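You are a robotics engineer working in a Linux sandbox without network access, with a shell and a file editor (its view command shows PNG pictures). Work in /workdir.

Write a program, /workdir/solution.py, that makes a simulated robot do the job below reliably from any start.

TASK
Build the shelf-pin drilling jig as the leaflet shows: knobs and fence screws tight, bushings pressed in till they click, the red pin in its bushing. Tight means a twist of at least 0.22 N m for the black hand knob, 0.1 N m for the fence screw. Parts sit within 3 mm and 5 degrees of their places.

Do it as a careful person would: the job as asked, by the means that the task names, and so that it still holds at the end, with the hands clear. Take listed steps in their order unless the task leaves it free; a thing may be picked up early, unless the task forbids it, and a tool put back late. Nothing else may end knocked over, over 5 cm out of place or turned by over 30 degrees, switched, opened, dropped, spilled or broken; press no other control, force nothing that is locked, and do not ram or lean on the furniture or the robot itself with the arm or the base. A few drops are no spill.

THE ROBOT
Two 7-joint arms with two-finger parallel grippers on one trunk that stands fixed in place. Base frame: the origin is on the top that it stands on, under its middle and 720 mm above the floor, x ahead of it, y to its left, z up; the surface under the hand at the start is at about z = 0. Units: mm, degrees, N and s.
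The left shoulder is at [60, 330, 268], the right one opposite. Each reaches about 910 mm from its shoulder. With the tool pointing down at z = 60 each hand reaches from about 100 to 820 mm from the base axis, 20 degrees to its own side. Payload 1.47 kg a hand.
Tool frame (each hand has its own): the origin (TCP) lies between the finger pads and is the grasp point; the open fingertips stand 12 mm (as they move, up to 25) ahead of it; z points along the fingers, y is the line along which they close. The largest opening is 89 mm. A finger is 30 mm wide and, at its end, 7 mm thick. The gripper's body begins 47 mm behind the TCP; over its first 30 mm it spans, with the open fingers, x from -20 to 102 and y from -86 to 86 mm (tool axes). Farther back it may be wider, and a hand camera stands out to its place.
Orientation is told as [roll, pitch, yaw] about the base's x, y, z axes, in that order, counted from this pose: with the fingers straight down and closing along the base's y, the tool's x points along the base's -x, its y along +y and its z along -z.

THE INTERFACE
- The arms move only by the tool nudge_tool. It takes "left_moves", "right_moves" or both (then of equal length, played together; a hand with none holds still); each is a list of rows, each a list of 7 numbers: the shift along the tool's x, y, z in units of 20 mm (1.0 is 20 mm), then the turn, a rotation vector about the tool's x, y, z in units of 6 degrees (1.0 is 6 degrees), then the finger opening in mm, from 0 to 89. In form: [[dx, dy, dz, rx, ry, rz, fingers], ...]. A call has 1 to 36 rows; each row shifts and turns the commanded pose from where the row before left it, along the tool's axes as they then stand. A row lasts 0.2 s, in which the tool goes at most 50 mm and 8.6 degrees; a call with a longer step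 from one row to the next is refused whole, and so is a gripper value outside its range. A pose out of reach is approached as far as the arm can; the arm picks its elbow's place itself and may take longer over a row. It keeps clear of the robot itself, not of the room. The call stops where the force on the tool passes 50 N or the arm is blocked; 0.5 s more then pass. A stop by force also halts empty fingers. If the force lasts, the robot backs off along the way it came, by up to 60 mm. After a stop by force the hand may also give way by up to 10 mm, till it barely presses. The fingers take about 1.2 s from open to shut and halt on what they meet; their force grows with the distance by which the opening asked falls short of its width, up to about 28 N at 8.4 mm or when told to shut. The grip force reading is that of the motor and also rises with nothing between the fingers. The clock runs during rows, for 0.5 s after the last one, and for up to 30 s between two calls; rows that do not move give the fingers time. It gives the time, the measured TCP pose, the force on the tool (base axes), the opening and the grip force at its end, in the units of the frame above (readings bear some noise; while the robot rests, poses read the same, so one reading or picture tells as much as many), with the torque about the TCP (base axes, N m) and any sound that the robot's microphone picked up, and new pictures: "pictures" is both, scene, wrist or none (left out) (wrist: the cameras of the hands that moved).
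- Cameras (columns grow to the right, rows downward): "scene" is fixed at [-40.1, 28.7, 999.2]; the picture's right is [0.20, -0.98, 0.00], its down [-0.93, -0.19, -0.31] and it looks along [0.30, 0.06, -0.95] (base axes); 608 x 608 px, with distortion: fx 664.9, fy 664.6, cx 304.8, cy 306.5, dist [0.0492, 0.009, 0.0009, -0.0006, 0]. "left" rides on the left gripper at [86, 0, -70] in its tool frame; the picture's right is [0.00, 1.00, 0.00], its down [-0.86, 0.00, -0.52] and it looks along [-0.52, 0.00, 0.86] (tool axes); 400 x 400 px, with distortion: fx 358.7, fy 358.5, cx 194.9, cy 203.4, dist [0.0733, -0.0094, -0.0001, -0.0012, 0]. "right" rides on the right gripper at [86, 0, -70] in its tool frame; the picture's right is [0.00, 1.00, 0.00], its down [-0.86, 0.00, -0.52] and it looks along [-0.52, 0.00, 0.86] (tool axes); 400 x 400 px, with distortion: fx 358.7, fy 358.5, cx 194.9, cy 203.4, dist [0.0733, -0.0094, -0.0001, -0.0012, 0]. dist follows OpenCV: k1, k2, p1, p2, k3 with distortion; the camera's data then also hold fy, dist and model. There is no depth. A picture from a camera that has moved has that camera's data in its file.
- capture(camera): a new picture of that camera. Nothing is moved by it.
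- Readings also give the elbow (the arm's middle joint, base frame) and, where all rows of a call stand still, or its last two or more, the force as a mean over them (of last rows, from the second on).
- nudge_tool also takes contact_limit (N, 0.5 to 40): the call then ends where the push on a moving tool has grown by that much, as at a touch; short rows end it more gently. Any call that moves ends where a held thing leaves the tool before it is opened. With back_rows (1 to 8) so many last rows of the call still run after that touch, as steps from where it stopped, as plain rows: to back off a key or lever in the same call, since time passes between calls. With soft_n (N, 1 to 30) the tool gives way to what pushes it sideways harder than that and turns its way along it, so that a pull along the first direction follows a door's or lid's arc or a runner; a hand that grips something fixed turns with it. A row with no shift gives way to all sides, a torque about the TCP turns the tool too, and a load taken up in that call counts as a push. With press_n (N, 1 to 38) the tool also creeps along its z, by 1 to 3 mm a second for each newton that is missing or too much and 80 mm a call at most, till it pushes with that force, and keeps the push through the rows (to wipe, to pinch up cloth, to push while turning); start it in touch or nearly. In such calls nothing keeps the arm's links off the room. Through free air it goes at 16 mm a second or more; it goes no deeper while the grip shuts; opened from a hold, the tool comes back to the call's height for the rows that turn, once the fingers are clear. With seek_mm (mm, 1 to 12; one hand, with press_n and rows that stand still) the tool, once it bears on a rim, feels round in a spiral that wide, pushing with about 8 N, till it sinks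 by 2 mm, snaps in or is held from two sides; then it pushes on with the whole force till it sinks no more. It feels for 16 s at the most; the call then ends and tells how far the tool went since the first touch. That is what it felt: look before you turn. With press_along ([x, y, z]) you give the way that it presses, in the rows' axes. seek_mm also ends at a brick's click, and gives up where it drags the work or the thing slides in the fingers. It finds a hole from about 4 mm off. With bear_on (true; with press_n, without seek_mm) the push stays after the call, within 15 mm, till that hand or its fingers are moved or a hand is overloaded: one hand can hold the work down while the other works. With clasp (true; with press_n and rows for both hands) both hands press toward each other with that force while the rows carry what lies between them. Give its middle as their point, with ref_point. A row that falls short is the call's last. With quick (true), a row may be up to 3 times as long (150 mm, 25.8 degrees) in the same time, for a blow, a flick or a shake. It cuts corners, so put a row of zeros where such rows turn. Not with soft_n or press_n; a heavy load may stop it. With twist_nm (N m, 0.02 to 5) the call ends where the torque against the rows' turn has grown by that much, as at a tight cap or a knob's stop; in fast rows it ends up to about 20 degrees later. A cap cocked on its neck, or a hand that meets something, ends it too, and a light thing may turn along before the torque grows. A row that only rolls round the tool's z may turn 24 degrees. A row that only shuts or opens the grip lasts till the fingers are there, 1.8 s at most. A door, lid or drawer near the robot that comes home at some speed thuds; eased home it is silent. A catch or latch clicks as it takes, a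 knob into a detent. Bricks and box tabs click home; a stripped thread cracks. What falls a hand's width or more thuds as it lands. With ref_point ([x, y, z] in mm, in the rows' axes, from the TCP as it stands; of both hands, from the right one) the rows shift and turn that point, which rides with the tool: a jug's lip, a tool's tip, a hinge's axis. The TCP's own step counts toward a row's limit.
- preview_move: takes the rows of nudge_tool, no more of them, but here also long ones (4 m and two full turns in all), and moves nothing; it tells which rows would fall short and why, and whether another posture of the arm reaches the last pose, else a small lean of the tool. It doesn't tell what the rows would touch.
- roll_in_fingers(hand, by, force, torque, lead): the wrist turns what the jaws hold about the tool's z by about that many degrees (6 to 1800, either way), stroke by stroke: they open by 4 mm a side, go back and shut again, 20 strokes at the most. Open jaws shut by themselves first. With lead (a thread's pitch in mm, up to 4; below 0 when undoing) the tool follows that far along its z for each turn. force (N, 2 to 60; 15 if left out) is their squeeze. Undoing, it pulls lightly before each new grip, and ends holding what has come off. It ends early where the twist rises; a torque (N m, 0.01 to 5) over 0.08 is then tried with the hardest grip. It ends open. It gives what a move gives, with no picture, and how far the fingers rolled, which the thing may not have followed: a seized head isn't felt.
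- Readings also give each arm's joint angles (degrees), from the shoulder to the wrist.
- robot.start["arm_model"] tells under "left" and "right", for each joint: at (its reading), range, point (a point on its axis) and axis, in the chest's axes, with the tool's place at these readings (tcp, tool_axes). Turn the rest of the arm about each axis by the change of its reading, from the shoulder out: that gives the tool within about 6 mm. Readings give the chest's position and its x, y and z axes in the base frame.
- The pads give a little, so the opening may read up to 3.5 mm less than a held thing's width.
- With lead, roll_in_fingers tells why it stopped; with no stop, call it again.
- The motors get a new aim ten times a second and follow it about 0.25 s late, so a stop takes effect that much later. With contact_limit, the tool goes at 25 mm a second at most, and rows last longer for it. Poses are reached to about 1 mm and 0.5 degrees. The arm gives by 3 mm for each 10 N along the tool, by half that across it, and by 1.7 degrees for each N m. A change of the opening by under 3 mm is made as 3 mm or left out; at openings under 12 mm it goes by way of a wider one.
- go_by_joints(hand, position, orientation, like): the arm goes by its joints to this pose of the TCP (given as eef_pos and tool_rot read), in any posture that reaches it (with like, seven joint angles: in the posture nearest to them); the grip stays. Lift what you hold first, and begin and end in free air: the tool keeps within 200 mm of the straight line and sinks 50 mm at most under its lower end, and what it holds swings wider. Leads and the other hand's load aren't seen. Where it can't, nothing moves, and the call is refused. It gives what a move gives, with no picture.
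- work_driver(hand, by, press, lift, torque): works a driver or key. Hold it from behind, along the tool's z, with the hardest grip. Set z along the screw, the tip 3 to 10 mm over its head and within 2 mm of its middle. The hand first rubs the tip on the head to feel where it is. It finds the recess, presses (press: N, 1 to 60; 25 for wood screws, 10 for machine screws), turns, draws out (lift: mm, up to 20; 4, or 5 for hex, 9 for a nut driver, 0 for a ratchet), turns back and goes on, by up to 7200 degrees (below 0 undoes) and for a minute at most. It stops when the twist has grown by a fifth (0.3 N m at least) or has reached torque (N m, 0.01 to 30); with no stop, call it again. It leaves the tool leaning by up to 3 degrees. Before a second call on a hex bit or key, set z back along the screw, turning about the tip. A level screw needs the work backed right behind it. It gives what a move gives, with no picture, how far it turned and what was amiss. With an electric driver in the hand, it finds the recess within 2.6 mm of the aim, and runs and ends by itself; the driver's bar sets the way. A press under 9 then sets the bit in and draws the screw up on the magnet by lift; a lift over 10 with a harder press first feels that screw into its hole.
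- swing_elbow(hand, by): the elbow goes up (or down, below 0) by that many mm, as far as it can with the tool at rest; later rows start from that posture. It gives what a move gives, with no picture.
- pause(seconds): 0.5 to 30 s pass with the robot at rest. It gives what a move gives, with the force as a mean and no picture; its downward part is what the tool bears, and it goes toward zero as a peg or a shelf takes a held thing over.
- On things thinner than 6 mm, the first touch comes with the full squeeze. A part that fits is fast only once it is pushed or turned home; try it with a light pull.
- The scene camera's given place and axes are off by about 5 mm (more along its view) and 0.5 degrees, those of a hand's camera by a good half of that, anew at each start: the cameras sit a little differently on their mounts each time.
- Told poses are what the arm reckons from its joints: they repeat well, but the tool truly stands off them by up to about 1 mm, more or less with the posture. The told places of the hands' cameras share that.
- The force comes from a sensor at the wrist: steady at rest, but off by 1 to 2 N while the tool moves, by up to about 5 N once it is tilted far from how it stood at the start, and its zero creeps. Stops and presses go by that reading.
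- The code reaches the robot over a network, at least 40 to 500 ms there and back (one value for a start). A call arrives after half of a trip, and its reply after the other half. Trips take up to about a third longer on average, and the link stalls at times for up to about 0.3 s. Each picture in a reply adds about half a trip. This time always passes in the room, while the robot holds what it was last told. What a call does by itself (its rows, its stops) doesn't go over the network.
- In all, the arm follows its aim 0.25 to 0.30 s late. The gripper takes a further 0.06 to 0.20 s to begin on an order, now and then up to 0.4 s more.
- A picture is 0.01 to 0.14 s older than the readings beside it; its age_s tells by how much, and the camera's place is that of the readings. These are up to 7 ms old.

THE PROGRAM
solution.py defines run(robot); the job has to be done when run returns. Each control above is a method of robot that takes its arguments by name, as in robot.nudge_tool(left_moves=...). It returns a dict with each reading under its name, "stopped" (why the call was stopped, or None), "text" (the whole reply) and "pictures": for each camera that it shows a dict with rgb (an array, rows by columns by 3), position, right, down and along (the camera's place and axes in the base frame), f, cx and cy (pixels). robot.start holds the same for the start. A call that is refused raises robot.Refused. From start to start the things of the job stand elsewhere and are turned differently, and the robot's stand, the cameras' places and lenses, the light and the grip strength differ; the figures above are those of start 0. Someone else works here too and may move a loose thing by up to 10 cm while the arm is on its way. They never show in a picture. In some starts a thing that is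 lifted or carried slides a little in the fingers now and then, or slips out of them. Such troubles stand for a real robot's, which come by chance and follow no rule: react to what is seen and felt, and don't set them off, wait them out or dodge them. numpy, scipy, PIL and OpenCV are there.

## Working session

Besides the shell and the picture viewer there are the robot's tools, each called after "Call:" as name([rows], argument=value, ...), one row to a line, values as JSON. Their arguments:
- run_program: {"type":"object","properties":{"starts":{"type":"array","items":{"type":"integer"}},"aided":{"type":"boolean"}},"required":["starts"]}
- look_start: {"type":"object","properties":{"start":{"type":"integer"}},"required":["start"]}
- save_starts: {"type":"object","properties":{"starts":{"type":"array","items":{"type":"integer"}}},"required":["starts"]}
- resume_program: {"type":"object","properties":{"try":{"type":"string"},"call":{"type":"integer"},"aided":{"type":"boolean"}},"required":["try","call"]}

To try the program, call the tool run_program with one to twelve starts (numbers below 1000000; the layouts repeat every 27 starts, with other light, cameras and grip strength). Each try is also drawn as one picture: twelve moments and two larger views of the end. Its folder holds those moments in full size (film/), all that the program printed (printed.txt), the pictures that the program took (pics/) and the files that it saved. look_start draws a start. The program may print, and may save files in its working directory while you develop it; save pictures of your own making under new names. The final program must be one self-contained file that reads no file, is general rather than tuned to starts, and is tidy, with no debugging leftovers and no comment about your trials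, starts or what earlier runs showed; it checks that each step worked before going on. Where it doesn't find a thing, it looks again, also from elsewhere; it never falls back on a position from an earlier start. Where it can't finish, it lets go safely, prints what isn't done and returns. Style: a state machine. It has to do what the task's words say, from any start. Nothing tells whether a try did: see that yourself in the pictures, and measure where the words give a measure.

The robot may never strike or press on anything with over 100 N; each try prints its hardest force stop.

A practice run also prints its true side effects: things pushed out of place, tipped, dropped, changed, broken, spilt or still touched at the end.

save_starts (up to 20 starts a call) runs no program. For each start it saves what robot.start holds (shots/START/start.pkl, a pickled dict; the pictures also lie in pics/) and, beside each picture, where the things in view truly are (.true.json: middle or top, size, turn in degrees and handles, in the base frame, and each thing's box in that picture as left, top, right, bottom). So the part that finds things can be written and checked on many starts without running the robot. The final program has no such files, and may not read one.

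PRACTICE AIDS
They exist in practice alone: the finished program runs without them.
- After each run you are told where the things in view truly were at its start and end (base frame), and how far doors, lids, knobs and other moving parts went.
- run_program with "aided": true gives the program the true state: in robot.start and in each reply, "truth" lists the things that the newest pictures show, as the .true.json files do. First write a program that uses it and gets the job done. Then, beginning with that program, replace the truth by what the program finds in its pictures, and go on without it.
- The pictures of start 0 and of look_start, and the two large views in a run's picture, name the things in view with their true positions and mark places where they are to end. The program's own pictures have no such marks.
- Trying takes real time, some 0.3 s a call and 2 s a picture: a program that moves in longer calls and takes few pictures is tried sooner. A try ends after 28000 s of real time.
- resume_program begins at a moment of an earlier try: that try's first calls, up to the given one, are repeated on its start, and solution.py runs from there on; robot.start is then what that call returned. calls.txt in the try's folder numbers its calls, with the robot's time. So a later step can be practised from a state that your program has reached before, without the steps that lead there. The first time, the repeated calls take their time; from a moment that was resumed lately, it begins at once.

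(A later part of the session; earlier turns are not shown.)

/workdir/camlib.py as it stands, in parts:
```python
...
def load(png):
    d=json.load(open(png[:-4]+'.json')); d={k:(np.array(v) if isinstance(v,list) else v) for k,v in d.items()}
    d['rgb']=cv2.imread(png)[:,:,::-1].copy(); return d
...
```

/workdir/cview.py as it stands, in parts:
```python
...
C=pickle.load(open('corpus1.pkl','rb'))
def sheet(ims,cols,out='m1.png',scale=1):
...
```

```bash
cd /workdir && ls -la && ls src runs && cat src/a_head.py && cat src/b_view.py
```

```text
total 126608
drwxr-xr-x  7 agent agent      4096 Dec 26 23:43 .
drwxr-xr-x 22 root  root       4096 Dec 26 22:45 ..
-rw-r--r--  1 agent agent      3349 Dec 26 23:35 cal1.pkl
-rw-r--r--  1 agent agent      2023 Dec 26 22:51 camlib.py
-rw-r--r--  1 agent agent      1348 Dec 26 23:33 corpus.py
-rw-r--r--  1 agent agent 121617889 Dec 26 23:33 corpus1.pkl
-rw-r--r--  1 agent agent       572 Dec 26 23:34 cview.py
-rw-r--r--  1 agent agent       993 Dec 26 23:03 exp1.py
-rwxr-xr-x  1 agent agent        44 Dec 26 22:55 last.sh
-rwxr-xr-x  1 agent agent        48 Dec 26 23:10 lg.sh
-rw-r--r--  1 agent agent      2338 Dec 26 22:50 lib0.py
-rw-r--r--  1 agent agent      3717 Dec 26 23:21 lib1.py
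-rw-r--r--  1 agent agent   3989805 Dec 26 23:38 m1.png
-rw-r--r--  1 agent agent   3924655 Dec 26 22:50 m2.png
-rw-r--r--  1 agent agent       738 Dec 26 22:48 mont.py
-rw-r--r--  1 agent agent       300 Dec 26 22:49 montr.py
drwxr-xr-x  2 agent agent      4096 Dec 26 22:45 pics
drwxr-xr-x 26 agent agent      4096 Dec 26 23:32 runs
drwxr-xr-x 34 agent agent      4096 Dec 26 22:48 shots
-rw-r--r--  1 agent agent      2421 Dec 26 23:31 solution.py
drwxr-xr-x  2 agent agent      4096 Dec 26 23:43 src
drwxr-xr-x  3 agent agent      4096 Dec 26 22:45 start0
-rw-r--r--  1 agent agent       546 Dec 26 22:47 survey.py
-rw-r--r--  1 agent agent      3308 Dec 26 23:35 t1.py
-rw-r--r--  1 agent agent       752 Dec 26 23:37 t2.py
-rw-r--r--  1 agent agent      1418 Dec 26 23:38 t3.py
-rw-r--r--  1 agent agent      1734 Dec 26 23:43 t4.py
-rw-r--r--  1 agent agent      2645 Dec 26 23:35 vis.py
runs:
002_start1
004_start0
005_start0
006_start0
007_start0
008_start0
009_start0
010_start0
011_start0
012_start0
013_start0
014_start0
015_start0
016_start0
017_start0
018_start0
019_start0
020_start0
021_start14
021_start21
021_start3
021_start4
021_start5
021_start9

src:
a_head.py
b_view.py
"""Builds the shelf-pin drilling jig with two arms, their wrist cameras and their sense of touch.

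Lengths are in mm, angles in degrees. A pose is (x, y, heading). A thing's own y runs along its
length; on the jig, x points from the guide bar to the fence and y to the pin's end.
"""
from collections import namedtuple
from functools import cached_property, partial

import cv2
import numpy as np
from scipy.ndimage import gaussian_filter1d, maximum_filter
from scipy.spatial.transform import Rotation

# The kit: half widths, half lengths and heights; places on the jig and on the trays.
BASE, BAR, FENCE = (55, 146, 18), (18, 143, 18), (10, 100, 20)
BUSHING_TRAY, PARTS_TRAY, LEAFLET = (45, 72.5, 24), (45, 72.5, 18), (60, 210, 0)
BAR_X, FENCE_X = -23, 25
STUD_YS, SCREW_YS, BUSHING_YS = (-125, 125), (70, -70), (-80, -48, -16, 16, 48, 80)
STUD_TOP, SPACER_TOP, BAR_TOP, WASHER_TOP, KNOB_TOP = 74, 38, 56, 58, 80.5
BUSHING_TOP, POCKET_FLOOR, FENCE_TOP = 65, 14, 34
TRAY_BUSHINGS = [(x, y) for y in (-50, 0, 50) for x in (-26, 26)]
TRAY_SCREWS, TRAY_PIN, TRAY_PEGS = [(26, 50), (26, 0)], (26, -50), [(-26, 30), (-26, -30)]
DRIVER_HALF, DRIVER_TOP, DRIVER_LENGTH, STAND_TOP = 21, 226, 220, 70
LEAFLET_SLOPE = 2.0
LOBE = 360 / 7
THREAD_PITCH = 1.25


class Trouble(Exception):
    """A step did not work."""


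def turn(angle):
    """The rotation about the vertical by this angle."""
    return Rotation.from_euler("z", angle, degrees=True).as_matrix()


def spot(pose, x, y):
    """Where the point (x, y) of a thing with this pose lies."""
    return np.asarray(pose[:2], float) + turn(pose[2])[:2, :2] @ (x, y)


def wrap(angle, period):
    return (angle + period / 2) % period - period / 2


def ramp(value, low, high):
    return np.clip((value - low) / (high - low), 0, 1)


def robust_solve(matrix, values, prior, scale):
    """Least squares that ignores outliers; gives the solution and what it leaves unexplained."""
    weights = np.ones(len(values))
    for width in (4 * scale, 2 * scale, scale, scale, scale):
        weighted = matrix.T * weights
        solution = np.linalg.solve(weighted @ matrix + np.diag(prior), weighted @ values)
        rest = values - matrix @ solution
        weights = 1 / (1 + (rest / width) ** 2) ** 2
    return solution, rest


# ---------------------------------------------------------------- pictures

Block = namedtuple("Block", "origin axes low high")


def block(pose, size, bottom=0):
    """The space that a thing of this size takes up."""
    return Block(np.array([*pose[:2], bottom]), turn(pose[2]), (-size[0], -size[1], 0), size)


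class View:
    """A wrist picture with the camera's pose, the tool's pose and what stands in front of the lens."""

    def __init__(self, picture, correction, tcp, tool, blocks):
        self.picture, self.tcp, self.tool, self.blocks = picture, tcp, tool, blocks
        self.rgb = np.asarray(picture["rgb"], np.float32) / 255
        self.linear = self.rgb ** 2.2
        self.remount(correction)

    def remount(self, correction):
        """Shifts and turns the told camera pose, in the camera's own axes."""
        told = camera_axes(self.picture)
        self.eye = np.array(self.picture["position"], float) + told @ correction[:3]
        self.axes = told @ Rotation.from_rotvec(correction[3:]).as_matrix()

    def pixels(self, points):
        lens = self.picture
        ahead = (points - self.eye) @ self.axes
        x, y = (np.clip(ahead[..., k] / np.maximum(ahead[..., 2], 1), -1.5, 1.5) for k in (0, 1))
        k1, k2, p1, p2, k3 = lens.get("dist", [0] * 5)
        r2 = x * x + y * y
        radial = 1 + r2 * (k1 + r2 * (k2 + r2 * k3))
        u = lens["f"] * (x * radial + 2 * p1 * x * y + p2 * (r2 + 2 * x * x)) + lens["cx"]
        v = lens.get("fy", lens["f"]) * (y * radial + p1 * (r2 + 2 * y * y) + 2 * p2 * x * y) + lens["cy"]
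        return u.astype(np.float32), v.astype(np.float32)

    def sample(self, image, points):
        """The image's values at a two-dimensional array of points in space."""
        return cv2.remap(image, *self.pixels(points), cv2.INTER_CUBIC, borderMode=cv2.BORDER_REPLICATE)

    def sees(self, points, blocks=()):
        """Which points lie in the picture with nothing known in front of them."""
        u, v = self.pixels(points)
        rows, columns = self.rgb.shape[:2]
        clear = (u > 4) & (v > 4) & (u < columns - 5) & (v < rows - 5)
        for origin, axes, low, high in (*self.blocks, *blocks):
            start, ray = (self.eye - origin) @ axes, (points - self.eye) @ axes + 1e-9
            first, second = (low - start) / ray, (high - start) / ray
            enter, leave = np.minimum(first, second).max(-1), np.maximum(first, second).min(-1)
            clear &= ~((enter < leave) & (enter > 0) & (enter < 0.98))
        return clear

    @cached_property
    def colours(self):
        """For each pixel, how much it looks like each of the colours of the job."""
        red, green, blue = cv2.split(cv2.GaussianBlur(self.rgb, (0, 0), 0.7))

        def lead(one, other):
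            return (one - other) / (one + other + 0.04)

        is_blue = ramp(lead(blue, green), 0.06, 0.14) * ramp(lead(blue, red), 0.15, 0.3)
        is_table = ramp(lead(green, red), 0.03, 0.08) * ramp(lead(green, blue), -0.08, -0.02)
        is_red = ramp(lead(red, green), 0.15, 0.26)
        is_wood = ramp(lead(red, blue), 0.05, 0.12) * (1 - is_table)
        other = (1 - is_table) * (1 - is_blue) * (1 - is_red)
        return {"table": is_table, "blue": is_blue, "red": is_red, "other": other,
                "wood": is_wood * (1 - is_red), "grey": other * (1 - is_wood),
                "orange": ramp(lead(red, blue), 0.1, 0.2) * ramp(lead(red, green), 0.03, 0.08),
                "light": np.log(red + green + 0.1)}


def camera_axes(picture):
    axes = np.array([picture["right"], picture["down"], picture["along"]], float).T
    return Rotation.from_matrix(axes).as_matrix()


# ---------------------------------------------------------------- finding things by their colours

class Chart:
    """Views laid onto one level plane, in which shapes are looked for."""

    def __init__(self, views, centre, half, height, step):
        half = np.broadcast_to(half, 2)
        self.xs, self.ys = (centre[k] + np.arange(-half[k], half[k] + step / 2, step) for k in (0, 1))
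        self.points = np.stack(np.broadcast_arrays(self.xs[:, None], self.ys, float(height)), -1)
        self.step, self.views, self.maps = step, views, {}
        self.seen = [view.sees(self.points).astype(np.float32) for view in views]
        self.count = sum(self.seen)

    def colour(self, name):
        if name not in self.maps:
            self.maps[name] = sum(seen * view.sample(view.colours[name], self.points)
                                  for view, seen in zip(self.views, self.seen))
        return self.maps[name]

    def grid(self, radius):
        return np.meshgrid(*[np.arange(-(radius // self.step), radius // self.step + 1) * self.step] * 2,
                           indexing="ij")

    def mean(self, name, shape, share=0.6):
        """A colour's mean over the shape laid at each point; NaN where too little of it is seen."""
        kernel = shape.astype(np.float32) / shape.sum()
        total, count, seen = (cv2.filter2D(image, -1, kernel, borderType=cv2.BORDER_CONSTANT)
                              for image in (self.colour(name), self.count, np.sign(self.count)))
        return np.where(seen > share, total / np.maximum(count, 1e-3), np.nan)

    def ring(self, name, inner, outer, share=0.6):
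        distance = np.hypot(*self.grid(outer))
        return self.mean(name, (distance >= inner) & (distance <= outer), share)

    def peaks(self, score, floor, apart):
        """The places where the score is highest, best first."""
        score = np.nan_to_num(score, nan=-1)
        size = int(2 * apart / self.step) | 1
        rows, columns = np.nonzero((score == maximum_filter(score, size)) & (score > floor))
        found = []
        for k in np.argsort(-score[rows, columns]):
            place = np.array([self.xs[rows[k]], self.ys[columns[k]]])
            if all(np.linalg.norm(place - other) > apart for other, _ in found):
                found.append((place, score[rows[k], columns[k]]))
        return found


def find_boards(views, centre, half, size, colour, headings):
    """Poses at which a rectangle of this colour lies on the table, best first."""
    chart = Chart(views, centre, np.add(half, size[1] + 20), size[2], 3)
    x, y = chart.grid(np.hypot(*size[:2]) + 20)
    scores = []
    for heading in headings:
        cos, sin = np.cos(np.radians(heading)), np.sin(np.radians(heading))
        across, along = abs(x * cos + y * sin) - size[0], abs(y * cos - x * sin) - size[1]
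        inside, rim = (across < 0) & (along < 0), (np.maximum(across, along) > -8)
        beside = (across > 1) & (across < 14) & (along < 0)
        beyond = (along > 1) & (along < 14) & (across < 0)
        ends = np.nan_to_num(chart.mean(colour, beyond, 0.2), nan=0.5)
        body = np.minimum(chart.mean(colour, inside), chart.mean(colour, inside & rim, 0.4))
        scores.append(np.nan_to_num(body * (1 - chart.mean(colour, beside, 0.3)) * (1 - 0.4 * ends), nan=-1))
    best = np.argmax(scores, 0)
    return [np.array([*place, headings[best[chart.xs == place[0], chart.ys == place[1]][0]]])
            for place, _ in chart.peaks(np.max(scores, 0), 0.35, 25)]


def spacer_score(chart):
    hole = ramp(chart.ring("light", 6, 12) - chart.ring("light", 0, 3), 0.0, 0.3)
    return chart.ring("blue", 6, 13) * (1 - chart.ring("blue", 22, 30, 0.3)) * (0.5 + 0.5 * hole)


def knob_score(chart):
    brass = chart.ring("light", 4.5, 7)
    star = ramp(brass - chart.ring("light", 9, 13), 0.2, 0.7)
    bore = ramp(brass - chart.ring("light", 0, 3), 0.1, 0.5)
    return star * bore * chart.ring("grey", 9, 13) * ramp(chart.ring("table", 20, 30, 0.3), 0.1, 0.3)


def bushing_score(chart):
    bore = ramp(chart.ring("light", 4.5, 8) - chart.ring("light", 0, 2.5), 0.05, 0.4)
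    return chart.ring("grey", 4, 8) * (1 - chart.ring("grey", 11, 14, 0.3)) * bore


def pin_score(chart):
    return chart.ring("red", 5, 8.5) * (1 - chart.ring("red", 10.5, 13, 0.3)) * 1.3


def screw_score(chart):
    return chart.ring("grey", 0, 5) * (1 - chart.ring("grey", 6.5, 9, 0.3))


def driver_score(chart):
    return chart.ring("orange", 8, 19) * (1 - chart.ring("orange", 26, 34, 0.3)) * 1.3


def find_round(views, centre, half, height, score, step=1.0):
    """Places at which the top of a round thing is seen at this height, best first."""
    chart = Chart(views, centre, np.add(half, 35), height, step)
    return [place for place, _ in chart.peaks(score(chart), 0.4, 12) if np.all(abs(place - centre) <= half)]
```

```bash
cd /workdir && cat vis.py && cat t1.py && cat t4.py && cat cview.py && cat lib1.py
```

```text
import numpy as np, cv2
from scipy.spatial.transform import Rotation as Rot
def turn(deg):
    a=np.radians(deg); return np.array([[np.cos(a),-np.sin(a),0],[np.sin(a),np.cos(a),0],[0,0,1]])
class View:
    def __init__(s,pic,mount=np.zeros(6)):
        s.pic=pic
        s.rgb=np.asarray(pic['rgb'],np.float32)/255
        s.lin=s.rgb**2.2
        s.remount(mount)
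    def remount(s,mount):
        p=s.pic
        told=Rot.from_matrix(np.array([p['right'],p['down'],p['along']],float).T).as_matrix()
        s.eye=np.array(p['position'],float)+told@mount[:3]
        s.axes=told@Rot.from_rotvec(mount[3:]).as_matrix()
    def project(s,X):
        p=s.pic; v=(np.asarray(X,float)-s.eye)@s.axes
        z=np.maximum(v[...,2],1); x=np.clip(v[...,0]/z,-1.5,1.5); y=np.clip(v[...,1]/z,-1.5,1.5)
        k1,k2,p1,p2,k3=p.get('dist',[0]*5); r2=x*x+y*y; k=1+r2*(k1+r2*(k2+r2*k3))
        return np.stack([p['f']*(x*k+2*p1*x*y+p2*(r2+2*x*x))+p['cx'],p.get('fy',p['f'])*(y*k+p1*(r2+2*y*y)+2*p2*x*y)+p['cy']],-1)
    def sample(s,img,X,interp=cv2.INTER_CUBIC):
        uv=s.project(X).astype(np.float32)
        return cv2.remap(img,uv[...,0],uv[...,1],interp,borderMode=cv2.BORDER_CONSTANT,borderValue=[np.nan]*4)
    def top(s,img,c,z,hx,hy,step):
        xs=c[0]+np.arange(hx,-hx-1e-6,-step); ys=c[1]+np.arange(hy,-hy-1e-6,-step)
        X=np.stack(np.broadcast_arrays(xs[:,None],ys[None,:],float(z)),-1)
        return s.sample(img,X)
def ring(c,r,n=None,sign=1):
    n=n or max(12,int(r*4)); a=np.arange(n)*2*np.pi/n
    N=np.c_[np.cos(a),np.sin(a),0*a]
    return np.array(c,float)+r*N,N*sign
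def box(hx,hy,z,c=(0,0),step=4):
    P=[];N=[]
    for n,half,off in (((1,0),hy,hx),((-1,0),hy,hx),((0,1),hx,hy),((0,-1),hx,hy)):
        t=np.linspace(-half+2,half-2,max(4,int(2*half/step)))
        n=np.array(n,float); P.append(np.c_[c+n*off+t[:,None]*n[::-1],np.full(len(t),z)]); N.append(np.tile([*n,0],(len(t),1)))
    return np.vstack(P),np.vstack(N)
def edge_offsets(view,img,P,N,reach,step=0.2):
    """where img falls most steeply along N"""
    t=np.arange(-reach-1,reach+1.01,step)
    T=np.cross(N,[0,0,1])
    prof=sum(view.sample(img,P[:,None]+t[None,:,None]*N[:,None]+k*T[:,None]) for k in(-0.5,0,0.5))/3
    ok=np.isfinite(prof).all(1); prof=np.nan_to_num(prof)
    from scipy.ndimage import gaussian_filter1d
    g=-gaussian_filter1d(prof,0.4/step,axis=1,order=1,mode='nearest')/step
    m=int(1/step); k=g[:,m:-m].argmax(1)+m; i=np.arange(len(P))
    a,b,c=g[i,k-1],g[i,k],g[i,k+1]
    ok&=(b>=a)&(b>=c)&(b>0)
    off=t[k]+step*0.5*(a-c)/np.minimum(a-2*b+c,-1e-9)
    rel=b/np.maximum(prof[i,k-m],0.01)
    return off,np.where(ok,rel,0)
from cview import *; from vis import *
np.set_printoptions(suppress=True,linewidth=200,precision=2)
import json
# object frames: x across (towards fence), y along
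def base_model():
    M=[('edge',*box(55,146,18))]
    M+=[('phole',*ring((25,y,14),3,sign=-1)) for y in(-70,70)]
    return M
def bar_model(z=18):
    return [('bedge',*box(18,143,z))]+[('bhole',*ring((0,y,z),6,sign=-1)) for y in(-80,-48,-16,16,48,80)]+[('shole',*ring((0,y,z),4.5,sign=-1)) for y in(-125,125)]
KINDS=['edge','phole','bedge','bhole','shole']
def observe(v,model,pose,reach,sw):
    out=[]
    for kind,P,N in model:
        R=turn(pose[2]); P=P@R.T+[pose[0],pose[1],0]; N=N@R.T
        P=P+sw[KINDS.index(kind)]*N
        if 'edge' in kind:
            k=((P-v.eye)*N).sum(1)>8; P,N=P[k],N[k]
        if not len(P): continue
        img=v.lin[...,0] if kind!='bedge' else v.lin[...,0]-v.lin[...,1]
        t,w=edge_offsets(v,np.ascontiguousarray(img),P,N,reach)
        k=w>0.12
        for p,n,tt in zip(P[k],N[k],t[k]): out.append((KINDS.index(kind),*p,*n,tt))
    return np.array(out).reshape(-1,8)
def rows(v,o,pose):
    P,N=o[:,1:4],o[:,4:7]; d=P-v.eye
    m=N.copy(); m[:,2]=(N[:,:2]*d[:,:2]).sum(1)/-d[:,2]
    Jp=np.c_[m[:,:2],np.radians(1)*np.cross(P-[pose[0],pose[1],0],m)[:,2]]
    Jc=np.c_[-m@v.axes,-np.cross(d,m)@v.axes]
    return Jp,Jc,m
def solve(A,b,prior,c):
    w=np.ones(len(b))
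    for sc in (c*4,c*2,c,c,c):
        x=np.linalg.solve((A.T*w)@A+np.diag(prior),(A.T*w)@b); r=b-A@x; w=1/(1+(r/sc)**2)**2
    return x,r,w
def calibrate(vs,base,bar):
    mount=np.zeros(6); sw=np.zeros(5); poses=[np.array(base,float),np.array(bar,float)]
    for reach in (6,4,2,1.2,1.2):
        A=[];b=[]
        for v in vs:
            v.remount(mount)
            for j,model in enumerate((base_model(),bar_model())):
                o=observe(v,model,poses[j],reach,sw); Jp,Jc,_=rows(v,o,poses[j])
                J=np.zeros((len(o),17)); J[:,:6]=Jc; J[:,6+3*j:9+3*j]=Jp
                if reach<3: J[np.arange(len(o)),12+o[:,0].astype(int)]=1
                A.append(J); b.append(o[:,7])
        A=np.vstack(A); b=np.concatenate(b)
        x,r,w=solve(A,b,np.full(17,1e-3),reach/4)
        mount+=x[:6]; poses[0]+=x[6:9]; poses[1]+=x[9:12]; sw+=x[12:]
    return mount,poses,sw,np.sqrt((w*r*r).sum()/w.sum()),w.mean()
def truth(s,name):
    for t in json.load(open(f'shots/{s}/pics/000_scene.true.json'))['things']:
        if name in t['name']: return np.array([*t['centre'][:2],t['yaw']+90])
CAL={}
if __name__=='__main__':
  for s,V in sorted(C.items()):
    for side in('left','right'):
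        vs=[View(v['pic']) for v in V if v['side']==side and v['tag'] in('cal','calhi')]
        mount,poses,sw,rms,wm=calibrate(vs,truth(s,'base'),truth(s,'guide bar'))
        CAL[s,side]=mount,poses,sw
        print(s,side,'mount',mount[:3],np.degrees(mount[3:]),'base',poses[0],'bar',poses[1]-truth(s,'guide bar'),'sw',sw,'rms %.2f %.2f'%(rms,wm))
        res=[]
        for v0 in V:
            if v0['side']==side and v0['tag'] in('cal','calhi','stud','fingers'):
                v=View(v0['pic'],mount); o=observe(v,base_model(),poses[0],1.5,sw); Jp,Jc,m=rows(v,o,poses[0])
                x,r,w=solve(Jp,o[:,7],np.full(3,0.1),0.4); res.append(x)
        print(np.array(res).T)
  pickle.dump(CAL,open('cal1.pkl','wb'))
from cview import *
import time,json
exec(open('src/a_head.py').read()); exec(open('src/b_view.py').read())
np.set_printoptions(suppress=True,linewidth=200,precision=1)
CAL=pickle.load(open('cal1.pkl','rb'))
def tipof(w): return float(np.interp(w,[28,36,45,60,75,89],[25.2,24.6,23.5,21.2,17.5,12.3]))
def mk(s,v0,cal=True):
    w=v0['width']/2; t=tipof(v0['width']); m=3 if cal else 7
    bl=[Block(v0['pos'],v0['rot'],(-15-m,lo,-60),(15+m,hi,t+m)) for lo,hi in((w-m,w+45),(-w-45,-w+m))]
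    return View(v0['pic'],CAL[s,v0['side']][0] if cal else np.zeros(6),v0['pos'],v0['rot'],bl)
def truths(s,name):
    return [np.array([*t['centre'][:2],t['yaw']+90]) for t in json.load(open(f'shots/{s}/pics/000_scene.true.json'))['things'] if name in t['name']]
if __name__=='__main__':
  for s,V in sorted(C.items()):
    ov=[mk(s,v,False) for v in V if v['tag']=='over']
    H=np.arange(-30,31,3); t0=time.time()
    print('START',s,truths(s,'base'),truths(s,'guide bar'),truths(s,'jig fence'))
    for name,size,col,vs in(('base',BASE,'other',ov[2:3]),('bar',BAR,'red',ov[2:3]),('fence',FENCE,'other',ov[2:3]),('btray',BUSHING_TRAY,'other',ov[1:2]),('ptray',PARTS_TRAY,'other',ov[3:4])):
        print('  ',name,*find_boards(vs,(350,80),(200,400),size,col,H)[:4])
    print('   spacer',*find_round(ov[:2],(400,300),(200,200),20,spacer_score,1.5),'T',*truths(s,'spacer'))
    print('   knob',*find_round(ov[:2],(400,300),(200,200),22.5,knob_score,1.5),'T',*truths(s,'knob'))
    print('   bushing',*find_round(ov[:2],(300,300),(200,200),33,bushing_score,1))
    print('   pin',*find_round(ov[3:4],(300,-200),(200,200),49,pin_score,1),'screw',*find_round(ov[3:4],(300,-200),(200,200),38,screw_score,1))
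    print('   %.1f s'%(time.time()-t0))
import pickle,sys,cv2,numpy as np
C=pickle.load(open('corpus1.pkl','rb'))
def sheet(ims,cols,out='m1.png',scale=1):
    ims=[cv2.resize(np.ascontiguousarray(i),None,fx=scale,fy=scale,interpolation=cv2.INTER_AREA if scale<1 else cv2.INTER_CUBIC) for i in ims]
    h=max(i.shape[0] for i in ims); w=max(i.shape[1] for i in ims); rows=-(-len(ims)//cols)
    M=np.zeros((rows*h,cols*w,3),np.uint8)
    for k,i in enumerate(ims):
        if i.ndim==2: i=np.dstack([i]*3)
        M[k//cols*h:k//cols*h+i.shape[0],k%cols*w:k%cols*w+i.shape[1]]=i
    cv2.imwrite(out,M[:,:,::-1])
import numpy as np, cv2, pickle, time
from scipy.spatial.transform import Rotation as Rot
DOWN=np.diag([-1.,1.,-1.])
TIP=25.2
def rot_of(rpy): return Rot.from_euler('xyz',rpy,degrees=True).as_matrix()@DOWN
def rpy_of(R): return Rot.from_matrix(R@DOWN.T).as_euler('xyz',degrees=True)
def tool(yaw,pitch=0,roll=0): return rot_of([roll,pitch,yaw])
class Arm:
    def __init__(s,robot,side,shared):
        s.robot,s.side,s.sh=robot,side,shared
        s.g=s.read('gripper_width'); s.g=min(89,s.g); s.sync()
    def read(s,k): return s.sh['last'][s.side+'_'+k]
    @property
    def pos(s): return np.array(s.read('eef_pos'),float)
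    @property
    def rot(s): return rot_of(s.read('tool_rot'))
    @property
    def force(s): return np.array(s.read('contact_force'),float)
    def sync(s): s.p,s.R=s.pos,s.rot
    def yaw(s):
        y=rpy_of(s.R)[2]
        az=np.degrees(np.arctan2(s.p[1]-(330 if s.side=='left' else -330),s.p[0]-60))
        j7=s.read('joint angles')[6]*(1 if s.side=='left' else -1)
        guess=az-180+j7
        return y+360*np.round((guess-y)/360)
    def show(s,tag=''):
        r=s.sh['last']; h=s.side
        extra={k:v for k,v in r.items() if not k.startswith(('left','right','chest')) and not k.startswith('stopped') and k not in('text','pictures','stopped','time_s','truth','stops so far')}
        print(f"{r['time_s']:6.1f} {h[0]} {tag}:",r[h+'_eef_pos'],r[h+'_tool_rot'],'F',r[h+'_contact_force'],'T',r[h+'_wrist_torque'],'w',r[h+'_gripper_width'],r[h+'_finger_force'],'j7',r[h+'_joint angles'][6],(r['stopped'] or '')[:110],extra or '')
    def play(s,poses,tag='',**kw):
        """poses: list of (p,R,g)"""
        while poses:
            part,poses=poses[:36],poses[36:]
            rows=[];p,R=s.p,s.R
            for q,Q,g in part:
                rows.append([float(v) for v in (*(R.T@(q-p)/20),*(Rot.from_matrix(R.T@Q).as_rotvec(degrees=True)/6),g)]); p,R=q,Q
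            r=s.sh['last']=s.robot.nudge_tool(**{s.side+'_moves':rows},**kw)
            s.p,s.R,s.g=p,R,g
            if r['stopped'] or 'press_n' in kw or 'soft_n' in kw: s.sync(); break
        s.show(tag)
        return r
    def line(s,p,yaw=None,pitch=0,roll=0,g=None,step=40,turn=8,start=None):
        p0,R0,y0=start or (s.p,s.R,s.yaw())
        p=np.array(p,float); g=s.g if g is None else g
        a0=rpy_of(R0); a0[2]=y0; a1=np.array([roll,pitch,y0 if yaw is None else yaw],float)
        n=int(max(1,np.ceil(np.linalg.norm(p-p0)/step),np.ceil(np.abs(a1-a0).sum()/turn)))
        return [(p0+(p-p0)*k/n,rot_of(a0+(a1-a0)*k/n),g) for k in range(1,n+1)]
    def go(s,p,yaw=None,pitch=0,roll=0,g=None,step=40,turn=8,hold=0,tag='go',**kw):
        L=s.line(p,yaw,pitch,roll,g,step,turn); return s.play(L+L[-1:]*hold,tag,**kw)
    def settle(s,p,yaw,tol=0.3,tries=4,pitch=0,roll=0):
        p=np.array(p,float)
        for _ in range(tries):
            e=p-s.pos; er=Rot.from_matrix(tool(yaw,pitch,roll)@s.rot.T)
            if np.linalg.norm(e[:2])<tol and np.degrees(er.magnitude())<0.35: return
            s.play([(s.p+e*0.7,Rot.from_rotvec(er.as_rotvec()*0.7).as_matrix()@s.R,s.g)],'settle')
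    def grip(s,g): return s.play([(s.p,s.R,g)],'grip')
    def still(s,n,tag='still',**kw): return s.play([(s.p,s.R,s.g)]*n,tag,**kw)
    def snap(s):
        r=s.robot.capture(camera=s.side); return r['pictures'][s.side]
    def other(s,name,**kw):
        r=s.sh['last']=getattr(s.robot,name)(hand=s.side,**kw); s.sync(); s.show(name); return r
def arms(robot):
    sh={'last':robot.start}; return Arm(robot,'left',sh),Arm(robot,'right',sh)
def truth(r,*names):
    for t in r.get('truth',[]):
        if any(n in t['name'] for n in names): print('   TRUTH',t['name'],t['centre'],t.get('yaw'),t.get('tilt'))
```

View /workdir/start0/pics/000_scene.png

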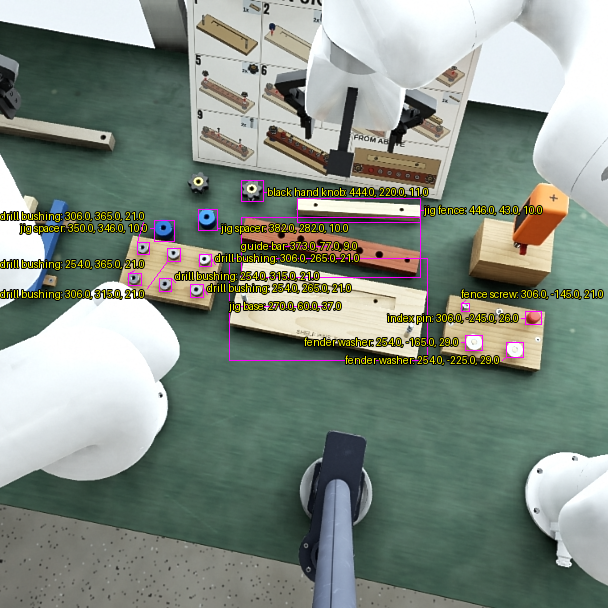

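```bash
cd /workdir && cat corpus.py; cat solution.py; python -c "
import json
d=json.load(open('shots/0/pics/000_scene.true.json'))
for t in d['things']: print({k:v for k,v in t.items() if k not in ('box',)})
"; cat last.sh lg.sh; cat montr.py mont.py
```

```text
import glob,re,os,json,pickle,numpy as np
from camlib import load
from scipy.spatial.transform import Rotation as Rot
DOWN=np.diag([-1.,1.,-1.])
def build(run):
    lines=[l for l in open(run+'/printed.txt') if re.match(r'\s*[\d.]+ [lr] ',l) and ' go:' not in l]
    pics=[f for f in sorted(glob.glob(run+'/pics/*.png')) if not os.path.basename(f).startswith('000')]
    assert len(lines)==len(pics),(len(lines),len(pics))
    out=[]
    for l,f in zip(lines,pics):
        m=re.match(r'\s*[\d.]+ ([lr]) (.*?): (\[.*?\]) (\[.*?\]).* w ([\d.]+)',l)
        out.append(dict(tag=m[2],side={'l':'left','r':'right'}[m[1]],pos=np.array(eval(m[3])),rot=Rot.from_euler('xyz',eval(m[4]),degrees=True).as_matrix()@DOWN,width=float(m[5]),pic=load(f),file=f))
    return out
if __name__=='__main__':
    C={int(r.split('start')[1]):build(r) for r in glob.glob('runs/021_*')}
    pickle.dump(C,open('corpus1.pkl','wb'))
    for s,V in sorted(C.items()):
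        for side in('left','right'):
            v=[v for v in V if v['side']==side]
            m=np.array([x['rot'].T@(x['pic']['position']-x['pos']) for x in v]); a=np.array([x['rot'].T@x['pic']['along'] for x in v])
            print(s,side,len(v),m.mean(0).round(2),m.std(0).round(2),a.mean(0).round(4),v[0]['pic']['f'],v[0]['pic']['cx'],v[0]['pic']['cy'],v[0]['pic']['dist'],v[0]['pic']['rgb'].shape)
exec(open('/workdir/lib1.py').read())
def run(robot):
    L,R=arms(robot); views=[]; T={}
    def note(r):
        for t in r.get('truth',[]):
            l=T.setdefault(t['name'],[])
            l[:]=[q for q in l if np.hypot(*(np.array(q['centre'])-t['centre'])[:2])>8]+[t]
    note(robot.start)
    def look(A,tag,p,yaw,**kw):
        A.go(p,yaw,hold=1,tag=tag,**kw); r=robot.capture(camera=A.side); note(r)
        views.append(dict(tag=tag,side=A.side,pic=r['pictures'][A.side],pos=A.pos,rot=A.rot,width=A.read('gripper_width'),joints=A.read('joint angles'),truth=r.get('truth')))
    at=lambda n:[np.array(t['centre'][:2]) for t in T.get(n,[])]
    R.go([R.p[0],R.p[1],340]); R.go([250,-300,340],0,g=89)
    look(L,'over',[400,400,300],-90,g=89); look(L,'over',[300,400,300],-90); look(L,'over',[330,200,300],-90)
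    b=at('jig base')[0]; c=b+[30,0]
    for yaw in (-90,-180,-270,-355): look(L,'cal',[*c,130],yaw)
    for yaw in (-355,-180): look(L,'calhi',[*(c+[-50*np.cos(np.radians(yaw)),0]),250],yaw)
    look(L,'fingers',[*b,130],-90,g=40); look(L,'fingers',[*b,130],-90,g=20)
    look(L,'stud',[*(b+[-23,-125]),150],-90,g=30); look(L,'stud',[*(b+[-23,125]),150],-90)
    for q in ([-16,205],[36,305]):
        for yaw in (-90,-180): look(L,'bushing',[*(b+q),110],yaw,g=36)
    L.go([*L.p[:2],130],-90)
    for n in ('jig spacer','black hand knob'):
        for q in at(n):
            L.go([*q,130],-90,g=50); look(L,n,[*q,100],-90); L.go([*q,130],-90)
    L.go([280,400,300],-90)
    look(R,'over',[230,-170,320],0); look(R,'over',[250,60,300],0)
    for yaw in (0,-90,-180,-270): look(R,'cal',[*c,130],yaw)
    for yaw in (-180,0): look(R,'calhi',[*(c+[-50*np.cos(np.radians(yaw)),0]),250],yaw)
    look(R,'fingers',[*b,130],0,g=40); look(R,'fingers',[*b,130],0,g=20)
    look(R,'stud',[*(b+[-23,125]),150],0,g=24); look(R,'stud',[*(b+[-23,-125]),150],0)
    for q in ([-16,-225],[-16,-285]): look(R,'washer',[*(b+q),100],0,g=40)
    for q in ([36,-305],[36,-255],[36,-205]): look(R,'small',[*(b+q),110],0,g=30)
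    R.go([*(b+[-16,-200]),130],0)
    look(R,'washer',[*(b+[-16,-255]),130],-70,g=40)
    R.go([*b,150],-90)
    for n in ('guide bar','jig fence'):
        q=at(n)[0]; look(R,n,[*q,200],-90,g=55); look(R,n,[*q,110],-90); R.go([*q,200],-90)
    R.go([*(b+[50,-60]),320],-90)
    look(R,'driver',[*at('orange electric screwdriver')[0],300],-90,g=70)
    pickle.dump(views,open('views.pkl','wb'))
{'name': 'jig base', 'centre': [270.0, 60.0, 37.0], 'size': [292.0, 110.0, 74.0], 'yaw': -90.0, 'tilt': 0, 'foot_top_z': [0.0, 74.0]}
{'name': 'guide bar', 'centre': [373.0, 77.0, 9.0], 'size': [286.0, 36.0, 18.0], 'yaw': -91.0, 'tilt': 0, 'foot_top_z': [0.0, 18.0]}
{'name': 'jig fence', 'centre': [446.0, 43.0, 10.0], 'size': [200.0, 20.0, 20.0], 'yaw': -82.0, 'tilt': 0, 'foot_top_z': [0.0, 20.0]}
{'name': 'jig spacer', 'centre': [382.0, 282.0, 10.0], 'size': [28.0, 28.0, 20.0], 'yaw': -81.0, 'tilt': 0, 'foot_top_z': [0.0, 20.0]}
{'name': 'fender washer', 'centre': [254.0, -165.0, 29.0], 'size': [24.0, 24.0, 2.0], 'yaw': -90.0, 'tilt': 0, 'foot_top_z': [28.0, 30.0]}
{'name': 'jig spacer', 'centre': [350.0, 346.0, 10.0], 'size': [28.0, 28.0, 20.0], 'yaw': -115.0, 'tilt': 0, 'foot_top_z': [0.0, 20.0]}
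{'name': 'fender washer', 'centre': [254.0, -225.0, 29.0], 'size': [24.0, 24.0, 2.0], 'yaw': -77.0, 'tilt': 0, 'foot_top_z': [28.0, 30.0]}
{'name': 'index pin', 'centre': [306.0, -245.0, 26.0], 'size': [18.0, 18.0, 47.0], 'yaw': -90.0, 'tilt': 0, 'foot_top_z': [2.0, 49.0]}
{'name': 'drill bushing', 'centre': [254.0, 365.0, 21.0], 'size': [18.0, 18.0, 25.0], 'yaw': -90.0, 'tilt': 0, 'foot_top_z': [8.0, 33.0]}
{'name': 'drill bushing', 'centre': [254.0, 315.0, 21.0], 'size': [18.0, 18.0, 25.0], 'yaw': -90.0, 'tilt': 0, 'foot_top_z': [8.0, 33.0]}
{'name': 'drill bushing', 'centre': [254.0, 265.0, 21.0], 'size': [18.0, 18.0, 25.0], 'yaw': -90.0, 'tilt': 0, 'foot_top_z': [8.0, 33.0]}
{'name': 'drill bushing', 'centre': [306.0, 365.0, 21.0], 'size': [18.0, 18.0, 25.0], 'yaw': -90.0, 'tilt': 0, 'foot_top_z': [8.0, 33.0]}
{'name': 'drill bushing', 'centre': [306.0, 315.0, 21.0], 'size': [18.0, 18.0, 25.0], 'yaw': -90.0, 'tilt': 0, 'foot_top_z': [8.0, 33.0]}
{'name': 'drill bushing', 'centre': [306.0, 265.0, 21.0], 'size': [18.0, 18.0, 25.0], 'yaw': -90.0, 'tilt': 0, 'foot_top_z': [8.0, 33.0]}
{'name': 'black hand knob', 'centre': [444.0, 220.0, 11.0], 'size': [35.0, 34.0, 22.0], 'yaw': -88.0, 'tilt': 0, 'foot_top_z': [0.0, 23.0]}
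{'name': 'fence screw', 'centre': [306.0, -145.0, 21.0], 'size': [11.0, 11.0, 34.0], 'yaw': -90.0, 'tilt': 0, 'foot_top_z': [4.0, 38.0]}
#!/bin/bash
ls -d /workdir/runs/* | tail -1
#!/bin/bash
cat $(/workdir/last.sh)/printed.txt
import sys,cv2,numpy as np
from mont import *
out,cols,scale=sys.argv[1],int(sys.argv[2]),float(sys.argv[3])
fs=[]
for i,f in enumerate(sys.argv[4:]):
    im=cv2.imread(f)[::-1,::-1]; cv2.imwrite(f'/tmp/r{i}_{f.split("/")[-1]}',im); fs.append(f'/tmp/r{i}_{f.split("/")[-1]}')
mont(fs,out,cols,scale)
import sys,cv2,numpy as np
def mont(files,out,cols=3,scale=1.0,labels=True):
    ims=[]
    for f in files:
        im=cv2.imread(f)
        if scale!=1: im=cv2.resize(im,None,fx=scale,fy=scale,interpolation=cv2.INTER_CUBIC if scale>1 else cv2.INTER_AREA)
        if labels: cv2.putText(im,f[-34:],(3,12),cv2.FONT_HERSHEY_SIMPLEX,0.4,(0,255,255),1)
        ims.append(im)
    h=max(i.shape[0] for i in ims); w=max(i.shape[1] for i in ims)
    rows=(len(ims)+cols-1)//cols
    M=np.zeros((rows*h,cols*w,3),np.uint8)
    for k,i in enumerate(ims):
        M[k//cols*h:k//cols*h+i.shape[0],k%cols*w:k%cols*w+i.shape[1]]=i
    cv2.imwrite(out,M)
if __name__=='__main__':
    mont(sys.argv[4:],sys.argv[1],int(sys.argv[2]),float(sys.argv[3]))
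```

```bash
cd /workdir && python -c "
from cview import *
V=C[9]
ims=[]
for v in V:
    if v['tag'] in('cal','calhi') and v['side']=='left': continue
    im=np.ascontiguousarray(v['pic']['rgb'][::-1,::-1]).copy(); cv2.putText(im,v['side'][0]+' '+v['tag']+' '+str(v['pos'].round().astype(int)),(3,20),0,0.6,(255,255,0),2); ims.append(im)
print(len(ims))
sheet(ims,7,scale=0.65)
"
```

```text
36
```

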